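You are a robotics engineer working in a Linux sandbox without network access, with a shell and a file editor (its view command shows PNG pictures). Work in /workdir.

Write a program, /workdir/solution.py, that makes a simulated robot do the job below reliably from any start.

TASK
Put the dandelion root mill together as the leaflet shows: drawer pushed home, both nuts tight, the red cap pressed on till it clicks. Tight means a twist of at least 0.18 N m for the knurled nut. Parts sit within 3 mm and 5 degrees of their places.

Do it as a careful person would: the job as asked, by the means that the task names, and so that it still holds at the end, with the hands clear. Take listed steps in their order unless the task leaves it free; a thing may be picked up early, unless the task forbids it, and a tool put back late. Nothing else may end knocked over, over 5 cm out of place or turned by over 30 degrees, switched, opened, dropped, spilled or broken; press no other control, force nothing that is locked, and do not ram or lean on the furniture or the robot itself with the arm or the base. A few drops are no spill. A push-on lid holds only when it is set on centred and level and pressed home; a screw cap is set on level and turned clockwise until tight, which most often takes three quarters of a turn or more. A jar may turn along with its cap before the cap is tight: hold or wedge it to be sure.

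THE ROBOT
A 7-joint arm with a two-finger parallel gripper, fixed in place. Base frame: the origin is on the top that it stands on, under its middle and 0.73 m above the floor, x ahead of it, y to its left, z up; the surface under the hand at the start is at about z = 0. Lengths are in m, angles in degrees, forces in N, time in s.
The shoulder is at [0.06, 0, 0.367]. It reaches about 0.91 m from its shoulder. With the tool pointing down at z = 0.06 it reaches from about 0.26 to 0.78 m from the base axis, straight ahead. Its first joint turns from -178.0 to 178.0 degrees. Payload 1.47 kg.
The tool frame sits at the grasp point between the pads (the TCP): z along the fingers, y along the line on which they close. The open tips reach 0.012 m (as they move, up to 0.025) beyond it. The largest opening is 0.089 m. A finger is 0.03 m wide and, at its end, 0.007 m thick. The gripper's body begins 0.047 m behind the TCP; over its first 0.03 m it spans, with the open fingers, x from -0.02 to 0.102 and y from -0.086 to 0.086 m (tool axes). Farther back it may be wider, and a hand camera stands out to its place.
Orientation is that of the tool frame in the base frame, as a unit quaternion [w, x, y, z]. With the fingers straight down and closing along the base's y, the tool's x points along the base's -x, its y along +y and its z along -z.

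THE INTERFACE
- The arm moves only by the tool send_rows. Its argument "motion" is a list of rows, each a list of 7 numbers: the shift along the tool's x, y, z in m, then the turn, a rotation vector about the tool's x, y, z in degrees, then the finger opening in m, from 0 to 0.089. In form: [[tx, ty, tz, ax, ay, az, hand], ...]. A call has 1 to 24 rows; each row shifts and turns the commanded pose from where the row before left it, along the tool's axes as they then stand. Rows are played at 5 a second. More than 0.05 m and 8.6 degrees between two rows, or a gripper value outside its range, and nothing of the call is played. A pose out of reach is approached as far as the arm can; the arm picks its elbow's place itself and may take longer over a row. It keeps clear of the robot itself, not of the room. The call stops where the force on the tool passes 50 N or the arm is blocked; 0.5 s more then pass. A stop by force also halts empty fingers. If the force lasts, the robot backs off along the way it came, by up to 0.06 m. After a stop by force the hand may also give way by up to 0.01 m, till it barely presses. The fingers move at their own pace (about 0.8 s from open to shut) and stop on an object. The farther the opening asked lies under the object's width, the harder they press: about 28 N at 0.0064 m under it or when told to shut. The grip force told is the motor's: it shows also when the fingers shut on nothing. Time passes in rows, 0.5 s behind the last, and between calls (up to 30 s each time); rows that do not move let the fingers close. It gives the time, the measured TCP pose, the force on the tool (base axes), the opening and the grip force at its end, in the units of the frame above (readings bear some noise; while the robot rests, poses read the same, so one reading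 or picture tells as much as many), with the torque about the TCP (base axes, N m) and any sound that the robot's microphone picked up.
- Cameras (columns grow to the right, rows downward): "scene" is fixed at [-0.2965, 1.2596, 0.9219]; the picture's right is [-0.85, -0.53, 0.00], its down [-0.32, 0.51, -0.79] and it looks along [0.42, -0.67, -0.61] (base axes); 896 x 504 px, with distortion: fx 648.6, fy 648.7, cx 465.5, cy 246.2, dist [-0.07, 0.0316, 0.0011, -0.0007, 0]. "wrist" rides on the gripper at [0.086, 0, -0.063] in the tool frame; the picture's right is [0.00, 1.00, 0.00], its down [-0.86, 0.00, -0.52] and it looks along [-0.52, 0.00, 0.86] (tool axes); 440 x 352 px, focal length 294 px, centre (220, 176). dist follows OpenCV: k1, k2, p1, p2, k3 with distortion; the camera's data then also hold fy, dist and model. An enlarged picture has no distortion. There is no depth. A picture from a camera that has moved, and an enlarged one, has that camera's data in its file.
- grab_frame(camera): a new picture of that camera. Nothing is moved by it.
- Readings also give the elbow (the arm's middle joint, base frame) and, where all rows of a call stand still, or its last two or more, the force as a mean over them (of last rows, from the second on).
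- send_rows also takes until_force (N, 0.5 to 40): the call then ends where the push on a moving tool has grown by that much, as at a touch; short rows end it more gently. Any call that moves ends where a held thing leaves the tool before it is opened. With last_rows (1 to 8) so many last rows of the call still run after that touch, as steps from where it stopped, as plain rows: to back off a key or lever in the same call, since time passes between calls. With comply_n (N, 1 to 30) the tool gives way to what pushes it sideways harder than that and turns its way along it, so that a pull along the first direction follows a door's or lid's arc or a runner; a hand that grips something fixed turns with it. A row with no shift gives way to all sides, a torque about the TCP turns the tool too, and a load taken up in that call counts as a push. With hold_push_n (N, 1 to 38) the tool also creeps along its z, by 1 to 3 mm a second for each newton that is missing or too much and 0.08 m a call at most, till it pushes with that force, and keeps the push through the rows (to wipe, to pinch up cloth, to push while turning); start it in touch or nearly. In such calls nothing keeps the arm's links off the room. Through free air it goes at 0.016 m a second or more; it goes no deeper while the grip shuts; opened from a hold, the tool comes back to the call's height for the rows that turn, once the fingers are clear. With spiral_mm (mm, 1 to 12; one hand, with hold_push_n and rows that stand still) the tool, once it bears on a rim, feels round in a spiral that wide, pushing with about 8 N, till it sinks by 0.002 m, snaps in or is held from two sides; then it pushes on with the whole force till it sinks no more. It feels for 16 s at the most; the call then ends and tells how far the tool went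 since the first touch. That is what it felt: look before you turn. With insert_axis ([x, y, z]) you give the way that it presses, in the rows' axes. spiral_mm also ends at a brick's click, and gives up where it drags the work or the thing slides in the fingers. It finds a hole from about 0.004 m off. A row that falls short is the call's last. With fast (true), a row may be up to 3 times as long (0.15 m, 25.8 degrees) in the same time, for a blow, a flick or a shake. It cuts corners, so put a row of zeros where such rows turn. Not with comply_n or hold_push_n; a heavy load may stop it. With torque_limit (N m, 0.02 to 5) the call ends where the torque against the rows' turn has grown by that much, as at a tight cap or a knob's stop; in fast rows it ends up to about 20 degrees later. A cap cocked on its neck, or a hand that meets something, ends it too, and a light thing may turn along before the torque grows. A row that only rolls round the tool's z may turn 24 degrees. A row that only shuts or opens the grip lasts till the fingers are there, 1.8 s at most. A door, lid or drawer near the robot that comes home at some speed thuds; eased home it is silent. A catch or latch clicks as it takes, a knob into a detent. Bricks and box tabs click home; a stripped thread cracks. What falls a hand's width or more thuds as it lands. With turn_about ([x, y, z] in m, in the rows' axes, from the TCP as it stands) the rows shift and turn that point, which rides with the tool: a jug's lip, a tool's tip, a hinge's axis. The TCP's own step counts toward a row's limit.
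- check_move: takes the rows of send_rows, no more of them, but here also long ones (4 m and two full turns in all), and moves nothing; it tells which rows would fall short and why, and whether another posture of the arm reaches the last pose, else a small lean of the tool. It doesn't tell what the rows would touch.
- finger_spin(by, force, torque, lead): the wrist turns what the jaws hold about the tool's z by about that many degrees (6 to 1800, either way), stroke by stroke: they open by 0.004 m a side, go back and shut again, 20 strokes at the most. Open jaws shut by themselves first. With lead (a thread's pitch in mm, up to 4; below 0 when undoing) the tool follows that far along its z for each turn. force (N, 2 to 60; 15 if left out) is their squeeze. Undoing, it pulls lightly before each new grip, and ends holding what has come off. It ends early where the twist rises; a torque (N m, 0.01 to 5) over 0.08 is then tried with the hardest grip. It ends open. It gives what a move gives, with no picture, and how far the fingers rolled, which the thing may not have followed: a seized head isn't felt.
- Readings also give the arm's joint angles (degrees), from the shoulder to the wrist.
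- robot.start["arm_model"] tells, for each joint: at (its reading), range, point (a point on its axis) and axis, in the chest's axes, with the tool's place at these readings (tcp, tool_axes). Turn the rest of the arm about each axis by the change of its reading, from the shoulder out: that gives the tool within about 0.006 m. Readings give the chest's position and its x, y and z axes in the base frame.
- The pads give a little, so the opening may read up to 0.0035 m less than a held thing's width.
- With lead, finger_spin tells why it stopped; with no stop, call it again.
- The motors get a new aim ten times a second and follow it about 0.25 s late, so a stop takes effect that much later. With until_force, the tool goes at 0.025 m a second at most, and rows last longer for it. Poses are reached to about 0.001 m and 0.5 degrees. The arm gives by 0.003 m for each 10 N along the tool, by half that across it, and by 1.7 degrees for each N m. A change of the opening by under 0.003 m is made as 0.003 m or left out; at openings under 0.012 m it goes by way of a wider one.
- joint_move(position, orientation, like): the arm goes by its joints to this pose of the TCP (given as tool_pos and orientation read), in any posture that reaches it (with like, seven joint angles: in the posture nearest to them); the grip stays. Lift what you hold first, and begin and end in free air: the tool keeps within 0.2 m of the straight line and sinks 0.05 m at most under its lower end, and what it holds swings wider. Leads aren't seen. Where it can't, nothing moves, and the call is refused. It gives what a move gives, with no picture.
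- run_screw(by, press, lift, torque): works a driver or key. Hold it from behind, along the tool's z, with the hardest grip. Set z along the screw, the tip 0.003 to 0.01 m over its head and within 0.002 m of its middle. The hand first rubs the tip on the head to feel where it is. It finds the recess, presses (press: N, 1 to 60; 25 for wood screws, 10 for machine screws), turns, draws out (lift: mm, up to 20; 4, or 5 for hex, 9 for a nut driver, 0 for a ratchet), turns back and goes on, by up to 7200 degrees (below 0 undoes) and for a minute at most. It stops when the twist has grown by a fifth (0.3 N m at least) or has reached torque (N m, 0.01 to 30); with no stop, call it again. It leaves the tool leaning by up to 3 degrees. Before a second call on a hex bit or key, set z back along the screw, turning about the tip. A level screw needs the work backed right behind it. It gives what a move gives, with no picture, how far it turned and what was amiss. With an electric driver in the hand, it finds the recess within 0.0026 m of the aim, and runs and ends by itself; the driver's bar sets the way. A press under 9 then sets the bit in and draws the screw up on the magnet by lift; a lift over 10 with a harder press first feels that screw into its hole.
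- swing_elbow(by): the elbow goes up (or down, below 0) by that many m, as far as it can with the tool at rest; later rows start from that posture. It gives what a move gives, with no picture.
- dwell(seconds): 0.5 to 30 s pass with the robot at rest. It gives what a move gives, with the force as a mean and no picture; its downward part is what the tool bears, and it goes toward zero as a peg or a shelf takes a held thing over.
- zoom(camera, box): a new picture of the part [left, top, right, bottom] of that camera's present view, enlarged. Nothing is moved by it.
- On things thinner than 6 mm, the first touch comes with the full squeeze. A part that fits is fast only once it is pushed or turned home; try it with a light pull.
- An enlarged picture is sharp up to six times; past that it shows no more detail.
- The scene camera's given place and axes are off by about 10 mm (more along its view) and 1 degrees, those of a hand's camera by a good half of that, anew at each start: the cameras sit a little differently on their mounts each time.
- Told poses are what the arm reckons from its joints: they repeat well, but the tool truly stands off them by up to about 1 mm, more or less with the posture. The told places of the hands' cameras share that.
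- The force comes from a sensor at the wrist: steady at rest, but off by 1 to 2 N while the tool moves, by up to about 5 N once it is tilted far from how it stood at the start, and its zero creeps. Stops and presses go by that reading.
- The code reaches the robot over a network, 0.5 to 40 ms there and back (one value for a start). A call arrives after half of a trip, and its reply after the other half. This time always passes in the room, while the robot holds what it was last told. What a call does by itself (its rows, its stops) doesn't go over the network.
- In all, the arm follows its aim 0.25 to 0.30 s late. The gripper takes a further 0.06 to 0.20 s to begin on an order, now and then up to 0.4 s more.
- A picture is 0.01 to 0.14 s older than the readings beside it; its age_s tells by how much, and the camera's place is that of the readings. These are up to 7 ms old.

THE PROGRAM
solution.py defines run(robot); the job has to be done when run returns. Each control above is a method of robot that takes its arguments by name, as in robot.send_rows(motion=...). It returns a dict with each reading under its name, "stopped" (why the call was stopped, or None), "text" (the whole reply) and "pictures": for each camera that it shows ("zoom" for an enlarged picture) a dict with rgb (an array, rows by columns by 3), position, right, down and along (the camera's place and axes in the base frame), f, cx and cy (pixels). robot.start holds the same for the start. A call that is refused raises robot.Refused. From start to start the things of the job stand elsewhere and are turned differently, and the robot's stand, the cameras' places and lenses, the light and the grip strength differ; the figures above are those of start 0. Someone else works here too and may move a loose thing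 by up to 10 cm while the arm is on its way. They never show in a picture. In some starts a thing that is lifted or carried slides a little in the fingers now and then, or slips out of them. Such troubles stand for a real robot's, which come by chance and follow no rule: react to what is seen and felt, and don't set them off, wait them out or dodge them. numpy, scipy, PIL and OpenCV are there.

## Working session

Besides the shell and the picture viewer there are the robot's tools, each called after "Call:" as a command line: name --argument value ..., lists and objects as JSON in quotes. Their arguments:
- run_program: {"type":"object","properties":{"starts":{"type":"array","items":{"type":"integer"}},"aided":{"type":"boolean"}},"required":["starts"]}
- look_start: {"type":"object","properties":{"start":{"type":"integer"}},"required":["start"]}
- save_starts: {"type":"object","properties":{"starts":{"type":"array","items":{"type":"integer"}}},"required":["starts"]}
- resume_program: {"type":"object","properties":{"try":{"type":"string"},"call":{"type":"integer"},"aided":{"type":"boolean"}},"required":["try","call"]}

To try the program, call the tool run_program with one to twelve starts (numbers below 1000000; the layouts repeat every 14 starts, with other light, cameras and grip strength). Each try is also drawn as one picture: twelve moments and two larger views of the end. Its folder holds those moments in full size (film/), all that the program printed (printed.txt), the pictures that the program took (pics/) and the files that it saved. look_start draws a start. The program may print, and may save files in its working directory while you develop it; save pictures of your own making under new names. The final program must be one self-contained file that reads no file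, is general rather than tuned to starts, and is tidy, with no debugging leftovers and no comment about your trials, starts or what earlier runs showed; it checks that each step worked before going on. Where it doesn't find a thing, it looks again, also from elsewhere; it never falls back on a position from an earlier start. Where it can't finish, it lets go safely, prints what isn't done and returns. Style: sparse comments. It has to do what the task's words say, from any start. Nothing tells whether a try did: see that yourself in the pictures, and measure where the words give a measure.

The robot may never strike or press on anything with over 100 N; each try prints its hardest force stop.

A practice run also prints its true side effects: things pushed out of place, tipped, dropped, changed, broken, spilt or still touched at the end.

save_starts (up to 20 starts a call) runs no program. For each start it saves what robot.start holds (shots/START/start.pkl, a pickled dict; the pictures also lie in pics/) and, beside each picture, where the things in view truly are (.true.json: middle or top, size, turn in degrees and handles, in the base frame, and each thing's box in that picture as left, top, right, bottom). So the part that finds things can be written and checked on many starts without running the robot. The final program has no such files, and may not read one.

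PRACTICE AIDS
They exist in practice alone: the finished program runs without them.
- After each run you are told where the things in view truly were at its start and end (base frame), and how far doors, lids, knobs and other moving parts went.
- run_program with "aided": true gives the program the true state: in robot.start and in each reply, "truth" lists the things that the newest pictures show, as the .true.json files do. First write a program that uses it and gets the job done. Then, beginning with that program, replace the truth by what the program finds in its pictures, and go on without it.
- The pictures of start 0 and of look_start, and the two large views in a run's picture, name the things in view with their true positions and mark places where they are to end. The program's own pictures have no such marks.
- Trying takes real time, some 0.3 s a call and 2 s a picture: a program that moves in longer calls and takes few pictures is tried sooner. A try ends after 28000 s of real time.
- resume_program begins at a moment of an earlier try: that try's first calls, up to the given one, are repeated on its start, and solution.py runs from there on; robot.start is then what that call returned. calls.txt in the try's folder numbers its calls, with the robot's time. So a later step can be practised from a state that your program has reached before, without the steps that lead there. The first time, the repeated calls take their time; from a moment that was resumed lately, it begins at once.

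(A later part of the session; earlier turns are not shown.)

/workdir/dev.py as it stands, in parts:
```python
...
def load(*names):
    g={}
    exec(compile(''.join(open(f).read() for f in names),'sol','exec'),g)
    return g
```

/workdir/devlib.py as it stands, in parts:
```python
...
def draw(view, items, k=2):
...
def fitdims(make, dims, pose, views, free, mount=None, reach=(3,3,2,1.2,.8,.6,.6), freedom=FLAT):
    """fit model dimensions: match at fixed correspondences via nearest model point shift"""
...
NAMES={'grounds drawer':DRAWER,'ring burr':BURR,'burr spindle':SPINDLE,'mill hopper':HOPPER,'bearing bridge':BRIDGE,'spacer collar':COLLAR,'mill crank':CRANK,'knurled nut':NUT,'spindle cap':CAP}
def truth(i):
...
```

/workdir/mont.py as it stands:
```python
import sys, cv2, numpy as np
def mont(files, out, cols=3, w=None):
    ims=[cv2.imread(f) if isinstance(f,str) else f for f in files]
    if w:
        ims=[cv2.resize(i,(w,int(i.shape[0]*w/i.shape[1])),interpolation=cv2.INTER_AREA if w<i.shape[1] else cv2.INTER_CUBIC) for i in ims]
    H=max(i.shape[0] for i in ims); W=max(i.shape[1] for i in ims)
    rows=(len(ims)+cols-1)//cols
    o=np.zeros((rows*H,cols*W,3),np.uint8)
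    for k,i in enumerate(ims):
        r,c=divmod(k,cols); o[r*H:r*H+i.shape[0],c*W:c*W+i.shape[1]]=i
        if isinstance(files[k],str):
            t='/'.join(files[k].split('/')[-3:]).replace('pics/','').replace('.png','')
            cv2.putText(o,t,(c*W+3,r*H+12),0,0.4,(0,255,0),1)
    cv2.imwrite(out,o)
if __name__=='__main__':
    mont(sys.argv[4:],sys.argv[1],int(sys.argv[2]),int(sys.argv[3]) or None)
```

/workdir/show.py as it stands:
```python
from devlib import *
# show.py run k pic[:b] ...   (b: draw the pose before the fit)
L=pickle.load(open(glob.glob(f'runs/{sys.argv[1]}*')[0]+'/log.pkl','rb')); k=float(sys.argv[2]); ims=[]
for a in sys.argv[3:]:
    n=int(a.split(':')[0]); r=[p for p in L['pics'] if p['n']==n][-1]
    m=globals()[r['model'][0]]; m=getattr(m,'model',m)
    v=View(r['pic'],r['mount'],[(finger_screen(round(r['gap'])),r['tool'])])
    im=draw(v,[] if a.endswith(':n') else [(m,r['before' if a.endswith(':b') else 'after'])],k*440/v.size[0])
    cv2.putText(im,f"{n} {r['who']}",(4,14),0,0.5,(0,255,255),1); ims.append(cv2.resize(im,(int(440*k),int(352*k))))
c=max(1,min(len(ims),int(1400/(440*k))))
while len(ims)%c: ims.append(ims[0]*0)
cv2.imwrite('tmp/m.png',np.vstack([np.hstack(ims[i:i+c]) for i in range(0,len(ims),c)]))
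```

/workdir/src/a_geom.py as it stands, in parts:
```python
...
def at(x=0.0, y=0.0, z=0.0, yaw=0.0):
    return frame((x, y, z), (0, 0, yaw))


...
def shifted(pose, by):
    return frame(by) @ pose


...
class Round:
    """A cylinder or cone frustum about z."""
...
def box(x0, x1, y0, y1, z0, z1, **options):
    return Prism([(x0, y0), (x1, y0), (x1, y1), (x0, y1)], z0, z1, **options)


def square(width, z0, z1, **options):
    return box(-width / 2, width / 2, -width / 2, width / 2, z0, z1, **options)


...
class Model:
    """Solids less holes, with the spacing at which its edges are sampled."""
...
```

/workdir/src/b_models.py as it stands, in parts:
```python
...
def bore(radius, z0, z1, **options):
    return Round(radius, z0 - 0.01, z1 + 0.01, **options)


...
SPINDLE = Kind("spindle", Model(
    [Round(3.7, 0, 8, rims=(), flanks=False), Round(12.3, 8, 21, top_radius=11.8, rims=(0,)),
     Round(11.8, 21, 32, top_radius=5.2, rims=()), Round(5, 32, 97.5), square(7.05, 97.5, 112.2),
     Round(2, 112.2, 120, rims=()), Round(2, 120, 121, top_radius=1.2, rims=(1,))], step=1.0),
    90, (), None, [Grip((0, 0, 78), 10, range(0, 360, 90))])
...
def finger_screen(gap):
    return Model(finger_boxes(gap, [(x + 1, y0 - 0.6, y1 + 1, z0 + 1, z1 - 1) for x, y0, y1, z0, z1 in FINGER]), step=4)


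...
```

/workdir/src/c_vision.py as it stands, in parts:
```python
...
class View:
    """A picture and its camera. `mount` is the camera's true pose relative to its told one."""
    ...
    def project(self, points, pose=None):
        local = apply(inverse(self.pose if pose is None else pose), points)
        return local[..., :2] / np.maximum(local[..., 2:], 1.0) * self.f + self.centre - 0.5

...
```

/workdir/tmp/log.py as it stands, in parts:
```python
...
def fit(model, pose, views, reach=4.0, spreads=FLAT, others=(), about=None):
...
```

```bash
cd /workdir && sed -n '/stack spindle/,$p' $(ls -d runs/* | tail -1)/log.txt | cut -c1-400 | head -90
```

```text
86 stack spindle
90 fit inspect pic 90: [0 0 0] [0 0 0] share 0.83
94 hold [-0.7 0.2 103.6] [-179.9 0 0] gap 10.1 q [-5.5 31.6]
98 fit check_hold pic 98: [-1.6 -0.8 0.6] [-0.3 -0.4 -0.6] share 0.59
98 hold [-1.1 0.7 100.4] change [-0.4 -0.5 3.2] [0.2 -0.1 0.5] q [12. -40.4]
99 fit measure_mill pic 99: [0.1 0 0.1] [0 0 0] share 0.79
103 send_r6 until=4 m=[-1. 1.8 168.6] F=[0.4 -0.4 0.3] Tz=-0.02 g=10.1 stopped in row 6: FORCE
107 fit confirm pic 107: [0 -0.3 -0.6] [0.1 -0.4 -0.7] share 0.85
107 stack hopper
111 fit inspect pic 111: [0 0 0.1] [0 0 3.7] share 0.90
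115 send_r1 m=[-116.3 -167.9 57.] F=[-0.4 -0.4 3.4] Tz=-0.04 g=59.3 
115 hold [-0.1 -0.1 56.2] [-166.2 -69.1 0.2] gap 59.3 q [4.7 2.7]
119 fit check_hold pic 119: [1.1 -1. -0.4] [0.1 0 0] share 0.89
119 hold [0 1.3 56.6] change [1.1 -1. -0.4] [0.1 0 0] q [15.6 3.8]
120 fit measure_mill pic 120: [0.1 0.2 0.3] [0 0 0] share 0.80
130 fit confirm pic 130: [0.4 0.2 0.9] [0.2 -0.1 0.6] share 0.90
130 stack bridge
134 fit inspect pic 134: [0 0 0] [0 0 0] share 0.94
138 hold [0 0.5 27.1] [0 179.9 -0.4] gap 21.8 q [-3.8 36.5]
142 fit check_hold pic 142: [0.1 0.2 -0.1] [0 0 -0.1] share 0.80
142 hold [-0.1 0.7 27.2] change [0.1 0.2 -0.1] [0 0 -0.1] q [6.3 47.4]
143 fit measure_mill pic 143: [0.1 -0.2 0] [0 0 -0.1] share 0.88
148 send_r6 until=4 m=[0.5 0.8 155.2] F=[0.1 -0.4 0.1] Tz=-0.01 g=21.8 stopped in row 6: FORCE
152 fit confirm pic 152: [-0.8 -0.3 0.2] [-0.2 -0.1 -0.1] share 0.88
152 screw_nut nut
156 fit inspect pic 156: [0.2 0.1 0.3] [0 0 0] share 0.83
160 hold [-0.2 0.5 30.2] [180 0.4 -0.2] gap 25.4 q [1.7 9.6]
164 fit check_hold pic 164: [-0.6 -0.9 0] [0.1 -0.1 0] share 0.78
164 hold [-0.7 1.4 30.2] change [-0.6 -0.9 0] [0.1 -0.1 0] q [14.7 8.2]
165 fit measure_mill pic 165: [0.2 -0.4 -0.1] [0 0 -0.1] share 0.73
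168 send_r18 until=3 m=[-47.2 1. 172.8] F=[0.4 -0.7 0.2] Tz=-0.02 g=25.4 stopped in row 12: FORCE
170 finger by=1800,force=15,torqu=0.3,lead=1.0 m=[-47.6 0.5 170] F=[0 -0.6 0.4] Tz=-0.01 g=38.2 fingers rolled: 1080.0 | strokes: 7
171 finger by=1800,force=15,torqu=0.3,lead=1.0 m=[-47.8 -0.5 167.5] F=[0.2 -0.7 0.5] Tz=0.0 g=38.2 fingers rolled: 880.0 | strokes: 6
172 finger by=1800,force=15,torqu=0.3,lead=1.0 m=[-47.9 -0.1 166.7] F=[0.1 -0.3 0.5] Tz=-0.01 g=38.6 fingers rolled: 488.0 | strokes: 5 | stopped: the twist at the wrist rose to the torque asked for
175 fit confirm pic 175: [-0.6 0.1 -1.8] [0.7 0.4 2.2] share 0.85
175 screw_nut nut
179 find
197 fit inspect pic 197: [0 0 0] [0 0 5.6] share 0.73
201 hold [0.3 0 30.7] [178.4 -23.3 -0.2] gap 25.7 q [14.9 80.2]
206 fit check_hold pic 206: [-1.6 -1.2 0.1] [0 0.1 0] share 0.74
206 hold [-1. 1.6 30.6] change [-1.6 -1.2 0.1] [0 0.1 0] q [19.9 4.1]
207 fit measure_mill pic 207: [0.3 -0.1 0.2] [0 0 0] share 0.82
210 send_r19 until=3 m=[47. 1.3 174.1] F=[0.3 -0.5 -0.1] Tz=-0.01 g=25.7 stopped in row 12: FORCE
212 finger by=1800,force=15,torqu=0.3,lead=1.0 m=[46.6 0.3 173.3] F=[0.3 -0.5 0.4] Tz=-0.02 g=38.2 fingers rolled: 437.0 | strokes: 7 | stopped: the twist at the wrist rose to the torque asked for
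215 fit confirm pic 215: [0.7 0.1 6.4] [0 -1.2 1.4] share 0.72
215 stack collar
219 fit inspect pic 219: [0.1 0.1 0.2] [0 0 -0.6] share 0.96
223 hold [-0.2 0.8 29.1] [-155.9 -90 0.2] gap 19.5 q [12.2 27.]
227 fit check_hold pic 227: [0.7 -0.6 -0.3] [-0.1 -0.2 0] share 0.93
227 hold [-0.4 1.8 29.4] change [0.7 -0.6 -0.3] [-0.1 -0.2 0] q [12.9 3.8]
228 fit measure_mill pic 228: [0.4 0.1 0.2] [0 0 0] share 0.75
231 send_r24 until=4 m=[-0.3 2. 208.8] F=[0.5 -0.4 1.] Tz=0.0 g=19.5 stopped in row 13: FORCE
232 send_r1 hold_=10,spira=4 m=[-2.1 -0.5 179.4] F=[0 -0.5 1.2] Tz=0.01 g=19.5 the tool went since the first touch: [-0.0021, -0.0028, -0.0295] | stopped in row 1: it sank and bears again, or is held from two sides; the commanded pose is now the measured one
236 fit confirm pic 236: [-0.4 -1. 2.] [1. -3.4 0] share 0.99
240 fit measure_mill pic 240: [0.1 -0.2 0.1] [0 0 -0.1] share 0.72
242 send_r1 m=[-2.1 0.8 192.4] F=[-3.9 -0.8 0.8] Tz=0.01 g=7.0 
244 stack crank
244 shift crank
248 fit inspect pic 248: [-0.1 0 0.2] [0 0 0] share 0.74
252 hold [34.8 1. 27.1] [-0.1 -179.9 0.4] gap 14.0 q [4.6 71.2]
253 put_aside
256 fit check_hold pic 256: [0.1 -0.5 -0.1] [0 0 0] share 0.74
256 hold [34.8 0.5 27.3] change [0 -0.5 -0.1] [0.2 1.9 -0.2] q [3.3 93.5]
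258 send_r12 until=3 m=[-233.9 49. 29.3] F=[0.2 -0.4 0.8] Tz=0.01 g=14.0 stopped in row 10: FORCE
260 stack crank
264 fit inspect pic 264: [-0.2 0 0.4] [0 0 0] share 0.76
268 hold [-0.2 0.5 27.3] [-0.2 -180 0.5] gap 21.8 q [3.8 90.4]
274 fit check_hold pic 274: [1.9 -0.9 -0.1] [0 0.4 -0.1] share 0.93
274 hold [-2.1 -0.4 27.5] change [1.9 -0.9 -0.1] [0 0.4 -0.1] q [10.9 -130.9]
275 fit measure_mill pic 275: [-0.1 -0.1 0.1] [0 0 -0.1] share 0.83
278 send_r24 until=4 m=[-3.1 0.4 205.9] F=[0.2 -0.7 -0.5] Tz=0.0 g=21.8 stopped in row 13: FORCE
279 send_r1 hold_=10,spira=4 m=[-3.8 -0.9 193.1] F=[-3.6 -3.5 14.7] Tz=-0.02 g=21.8 the tool went since the first touch: [-0.001, -0.0017, -0.0011]
280 dwell m=[-3.6 -0.7 193.1] F=[-3. -3.1 14.1] Tz=-0.02 g=21.8 
281 send_r1 m=[-3.6 -0.8 193.1] F=[-1.8 -1.1 13.1] Tz=0.0 g=21.8 
284 fit confirm pic 284: [1.1 -0.6 0.1] [0.3 2.2 -0.6] share 0.79
284 press_cap
289 fit inspect pic 289: [-0.1 -0.4 -0.9] [0 0 0.9] share 0.89
293 hold [-0.8 -1.4 28.4] [-142.6 -109.9 -0.4] gap 17.5 q [6.7 21.5]
297 fit check_hold pic 297: [-0.2 -1.4 -0.1] [0.1 0 0] share 0.38
297 hold [-8.7 0.6 34.] change [-0.1 -8.1 -5.6] [-4.3 1.7 0] q [10.8 3.2]
298 fit measure_mill pic 298: [0 0.1 0] [0 0 0] share 0.84
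303 send_r10 hold_=37 m=[6.4 9.3 204.8] F=[-8.7 -8.7 35.2] Tz=-0.05 g=17.5 
304 send_r1 m=[6.3 9.2 204.7] F=[0.5 -0.9 2.] Tz=0.01 g=26.9 heard: thud, thud
306 fit confirm pic 306: [-1.3 -0.1 -4.3] [2.7 -4.2 0] share 0.21
306 real 760.2344303131104
```

```bash
cd /workdir && ./py show.py 011 1.05 98 164 215 289 297 297:b
```

```text
(no output)
```

View /workdir/tmp/m.png

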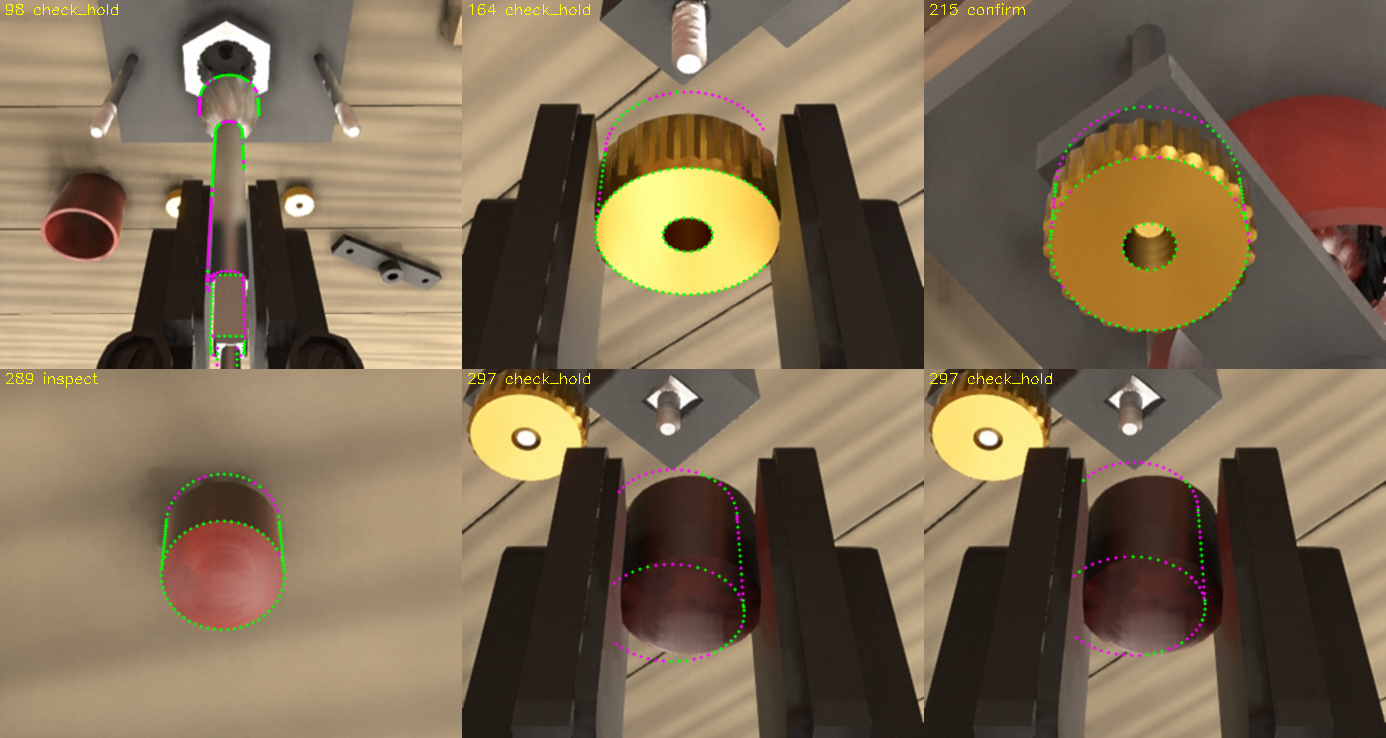

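```bash
cd /workdir && cat > tmp/s1.py <<'EOF'
from devlib import *
L=pickle.load(open('runs/004_start0/log.pkl','rb')); mount=pickle.load(open('tmp/mount0.pkl','rb'))
print(type(L),len(L),type(mount)); 
for n,l in enumerate(L):
    print(n,{k:(v if isinstance(v,(str,int,float)) else '.') for k,v in l.items()},end=';') if n<3 else print(n,l.get('name',l.get('tag')),end=';')
EOF
./py tmp/s1.py | cut -c1-1500
```

```text
<class 'list'> 47 <class 'numpy.ndarray'>
0 {'name': 'mill', 'pic': '.', 'p': '.', 'R': '.', 'q': '.'};1 {'name': 'mill', 'pic': '.', 'p': '.', 'R': '.', 'q': '.'};2 {'name': 'mill', 'pic': '.', 'p': '.', 'R': '.', 'q': '.'};3 mill;4 mill;5 mill;6 mill;7 mill;8 mill;9 mill;10 mill;11 mill;12 mill;13 mill;14 mill;15 mill;16 mill;17 mill;18 mill;19 mill;20 grounds drawer;21 grounds drawer;22 grounds drawer;23 spacer collar;24 spacer collar;25 spacer collar;26 spindle cap;27 spindle cap;28 spindle cap;29 mill hopper;30 mill hopper;31 mill hopper;32 burr spindle;33 burr spindle;34 burr spindle;35 mill crank;36 mill crank;37 mill crank;38 ring burr;39 ring burr;40 ring burr;41 knurled nut;42 knurled nut;43 knurled nut;44 bearing bridge;45 bearing bridge;46 bearing bridge;
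```

```bash
cd /workdir && cat > tmp/s1.py <<'EOF'
from devlib import *
L=pickle.load(open('runs/004_start0/log.pkl','rb')); mount=pickle.load(open('tmp/mount0.pkl','rb'))
T=truth(0); ims=[]
for n in (26,27,28,41,42,43,29,30,31,35,36,37):
    l=L[n]; k=NAMES[l['name']]; v=View(l['pic'],mount)
    p=min([p for kk,p in T if kk is k],key=lambda p:np.linalg.norm(v.project(p[:3,3])-v.centre))
    p,s=fit(k.model,p,[v],3); ims.append(cv2.resize(draw(v,[(k.model,p)] if n%3!=0 else [],1),(330,264)))
cv2.imwrite('tmp/m.png',np.vstack([np.hstack(ims[i:i+3]) for i in range(0,12,3)]))
EOF
./py tmp/s1.py
```

```text
(no output)
```

View /workdir/tmp/m.png

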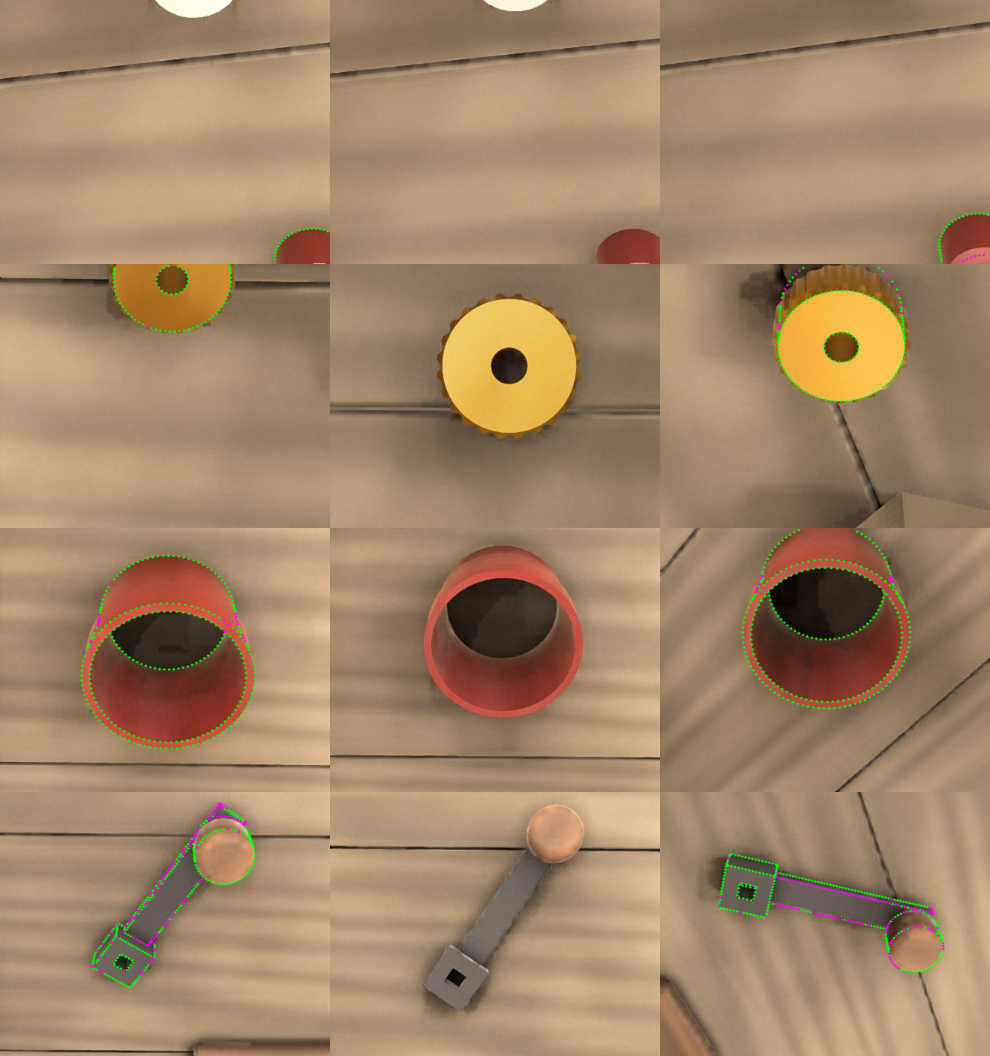

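```bash
cd /workdir && cat > tmp/s2.py <<'EOF'
from devlib import *
L=pickle.load(open('runs/011_start3/log.pkl','rb'))
def get(n):
    r=[p for p in L['pics'] if p['n']==n][-1]
    return View(r['pic'],r['mount'],[(finger_screen(round(r['gap'])),r['tool'])]),r
ims=[]
F=(30,30,1e-4,1e-4,1e-4,20)
mk=lambda d:Model([Round(d['r'],0,d['h'])],step=1.0)
for n,dy in ((289,0),(297,3)):
    v,r=get(n); p=shifted(r['before'],r['tool'][:3,1]*dy)
    d,p=fitdims(mk,dict(r=9,h=14.5),p,[v],['r','h'],reach=(2,2,1.2,.8,.6,.6),freedom=F); ims.append(draw(v,[(mk(d),p)],1))
mk=lambda d:Model([Round(d['R'],d['z0'],14,rims=(0,)),Round(d['r'],14,15,rims=(1,),flanks=False)],[bore(d['b'],0,15)],step=1.0)
for n in (156,164,206):
    v,r=get(n)
    d,p=fitdims(mk,dict(R=12.7,r=12.25,z0=5,b=3.3),r['after'],[v],['R','r','z0','b'],reach=(2,2,1.2,.8,.6,.6),freedom=F)
ims.append(draw(v,[(mk(d),p)],1))
mk=lambda d:Model([square(d['s'], 0, d['h']), box(11, d['l'], -d['w'], d['w'], 0, d['t']), Round(7, 5, 16, at(78), rims=()), Round(d['r'], d['k0'], d['k1'], at(78))],[square(7.4, -0.01, d['h']+.01)], 1.5)
for n in (248,264,256,274):
    v,r=get(n)
    d,p=fitdims(mk,dict(s=22,h=12,l=88,w=7,t=5.5,r=12,k0=16,k1=30),r['after'],[v],['s','h','l','w','t','r','k0','k1'],reach=(2,2,1.2,.8,.6,.6),freedom=F)
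    if n in (264,256): ims.append(draw(v,[(mk(d),p)],1))
v,r=get(107); ims.append(draw(v,[(SPINDLE.model,r['after'])],1))
cv2.imwrite('tmp/m.png',np.vstack([np.hstack([cv2.resize(i,(440,352)) for i in ims[k:k+3]]) for k in (0,3)]))
EOF
./py tmp/s2.py
```

```text
{'r': 9.09, 'h': 14.23} [136.94 361.06  -1.77] [ -0.     0.   -12.72]
{'r': 9.22, 'h': 14.59} [421.11 367.79 209.03] [  0.2   -0.15 -30.08]
{'R': 12.18, 'r': 12.25, 'z0': 3.71, 'b': 3.31} [482.44 206.44   0.38] [0.   0.   2.45]
{'R': 12.78, 'r': 12.24, 'z0': 5.32, 'b': 3.28} [372.98 370.39 171.7 ] [ 0.03  0.07 45.08]
{'R': 12.96, 'r': 12.26, 'z0': 5.42, 'b': 3.3} [467.55 369.29 171.84] [ 0.14 -0.04 59.93]
{'s': 21.45, 'h': 13.4, 'l': 88.0, 'w': 7.17, 't': 4.18, 'r': 12.0, 'k0': 18.06, 'k1': 30.52} [357.51 489.4    0.77] [  0.    -0.   174.98]
{'s': 21.91, 'h': 12.34, 'l': 88.0, 'w': 7.08, 't': 5.77, 'r': 11.9, 'k0': 17.16, 'k1': 30.48} [219.64 411.7    1.07] [  0.    -0.   164.06]
{'s': 21.61, 'h': 12.9, 'l': 88.0, 'w': 6.66, 't': 5.41, 'r': 10.47, 'k0': 17.22, 'k1': 30.0} [219.14 411.92  25.17] [ -0.29  -0.25 163.84]
{'s': 21.84, 'h': 12.42, 'l': 88.0, 'w': 6.77, 't': 5.15, 'r': 12.0, 'k0': 16.0, 'k1': 30.0} [422.36 370.07 207.63] [ 0.09  0.24 -0.29]
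```

View /workdir/tmp/m.png

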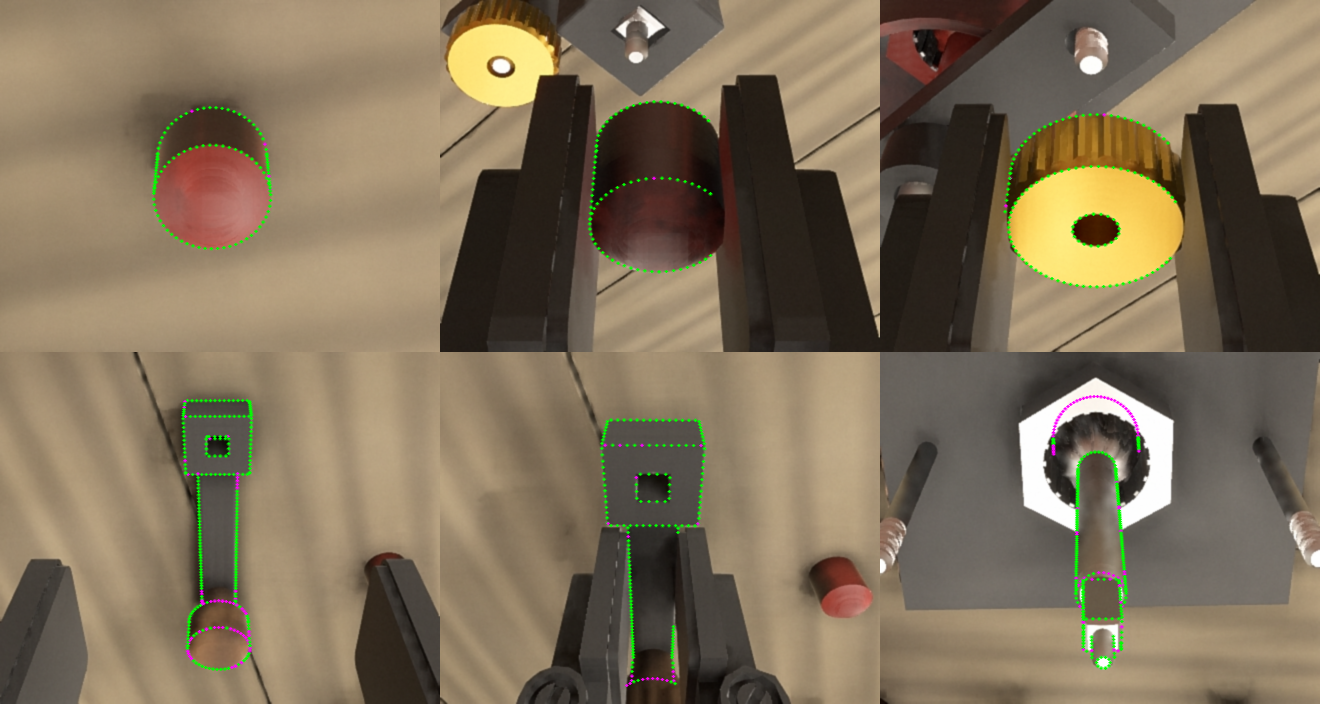

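```bash
cd /workdir && cat > tmp/s3.py <<'EOF'
from devlib import *
def get(run,n):
    L=pickle.load(open(f'runs/{run}/log.pkl','rb'))
    r=[p for p in L['pics'] if p['n']==n][-1]
    return View(r['pic'],r['mount'],[(finger_screen(round(r['gap'])),r['tool'])]),r
F=(3,3,1e-4,.2,.2,1e-4)
mk=lambda d:Model([Round(3.7, 0, 8, rims=(), flanks=False), Round(d['r0'], d['z0'], d['z1'], top_radius=d['r1'], rims=(0,)),
     Round(d['r1'], d['z1'], d['z2'], top_radius=5.2, rims=()), Round(5, d['z2'], d['z3']), square(7.05, d['z3'], d['z4']),
     Round(2, d['z4'], 120, rims=()), Round(2, 120, 121, top_radius=1.2, rims=(1,))], step=1.0)
for run,n in (('011_start3',98),('010_start3',98),('011_start3',107)):
    v,r=get(run,n)
    d,p=fitdims(mk,dict(r0=12.3,z0=8,z1=21,r1=11.8,z2=32,z3=97.5,z4=112.2),r['after'],[v],['r0','r1','z2','z3','z4'],reach=(2,2,1.2,.8,.6,.6),freedom=F)
    if n==98 and run[2]=='1': cv2.imwrite('tmp/m.png',np.hstack([draw(v,[(mk(d),p)],2)[:,300:580],draw(v,[],2)[:,300:580]]))
EOF
./py tmp/s3.py
```

```text
{'r0': 12.04, 'z0': 8.0, 'z1': 21.0, 'r1': 13.01, 'z2': 32.22, 'z3': 99.47, 'z4': 113.48} [422.36 370.17 116.53] [-0.66  0.37 89.26]
{'r0': 12.09, 'z0': 8.0, 'z1': 21.0, 'r1': 12.72, 'z2': 31.84, 'z3': 98.17, 'z4': 112.2} [421.41 371.63 113.18] [-0.7  -0.45 89.68]
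{'r0': 8.92, 'z0': 8.0, 'z1': 21.0, 'r1': 13.74, 'z2': 29.51, 'z3': 98.71, 'z4': 112.07} [421.23 370.42  65.78] [-0.08  0.13 89.18]
```

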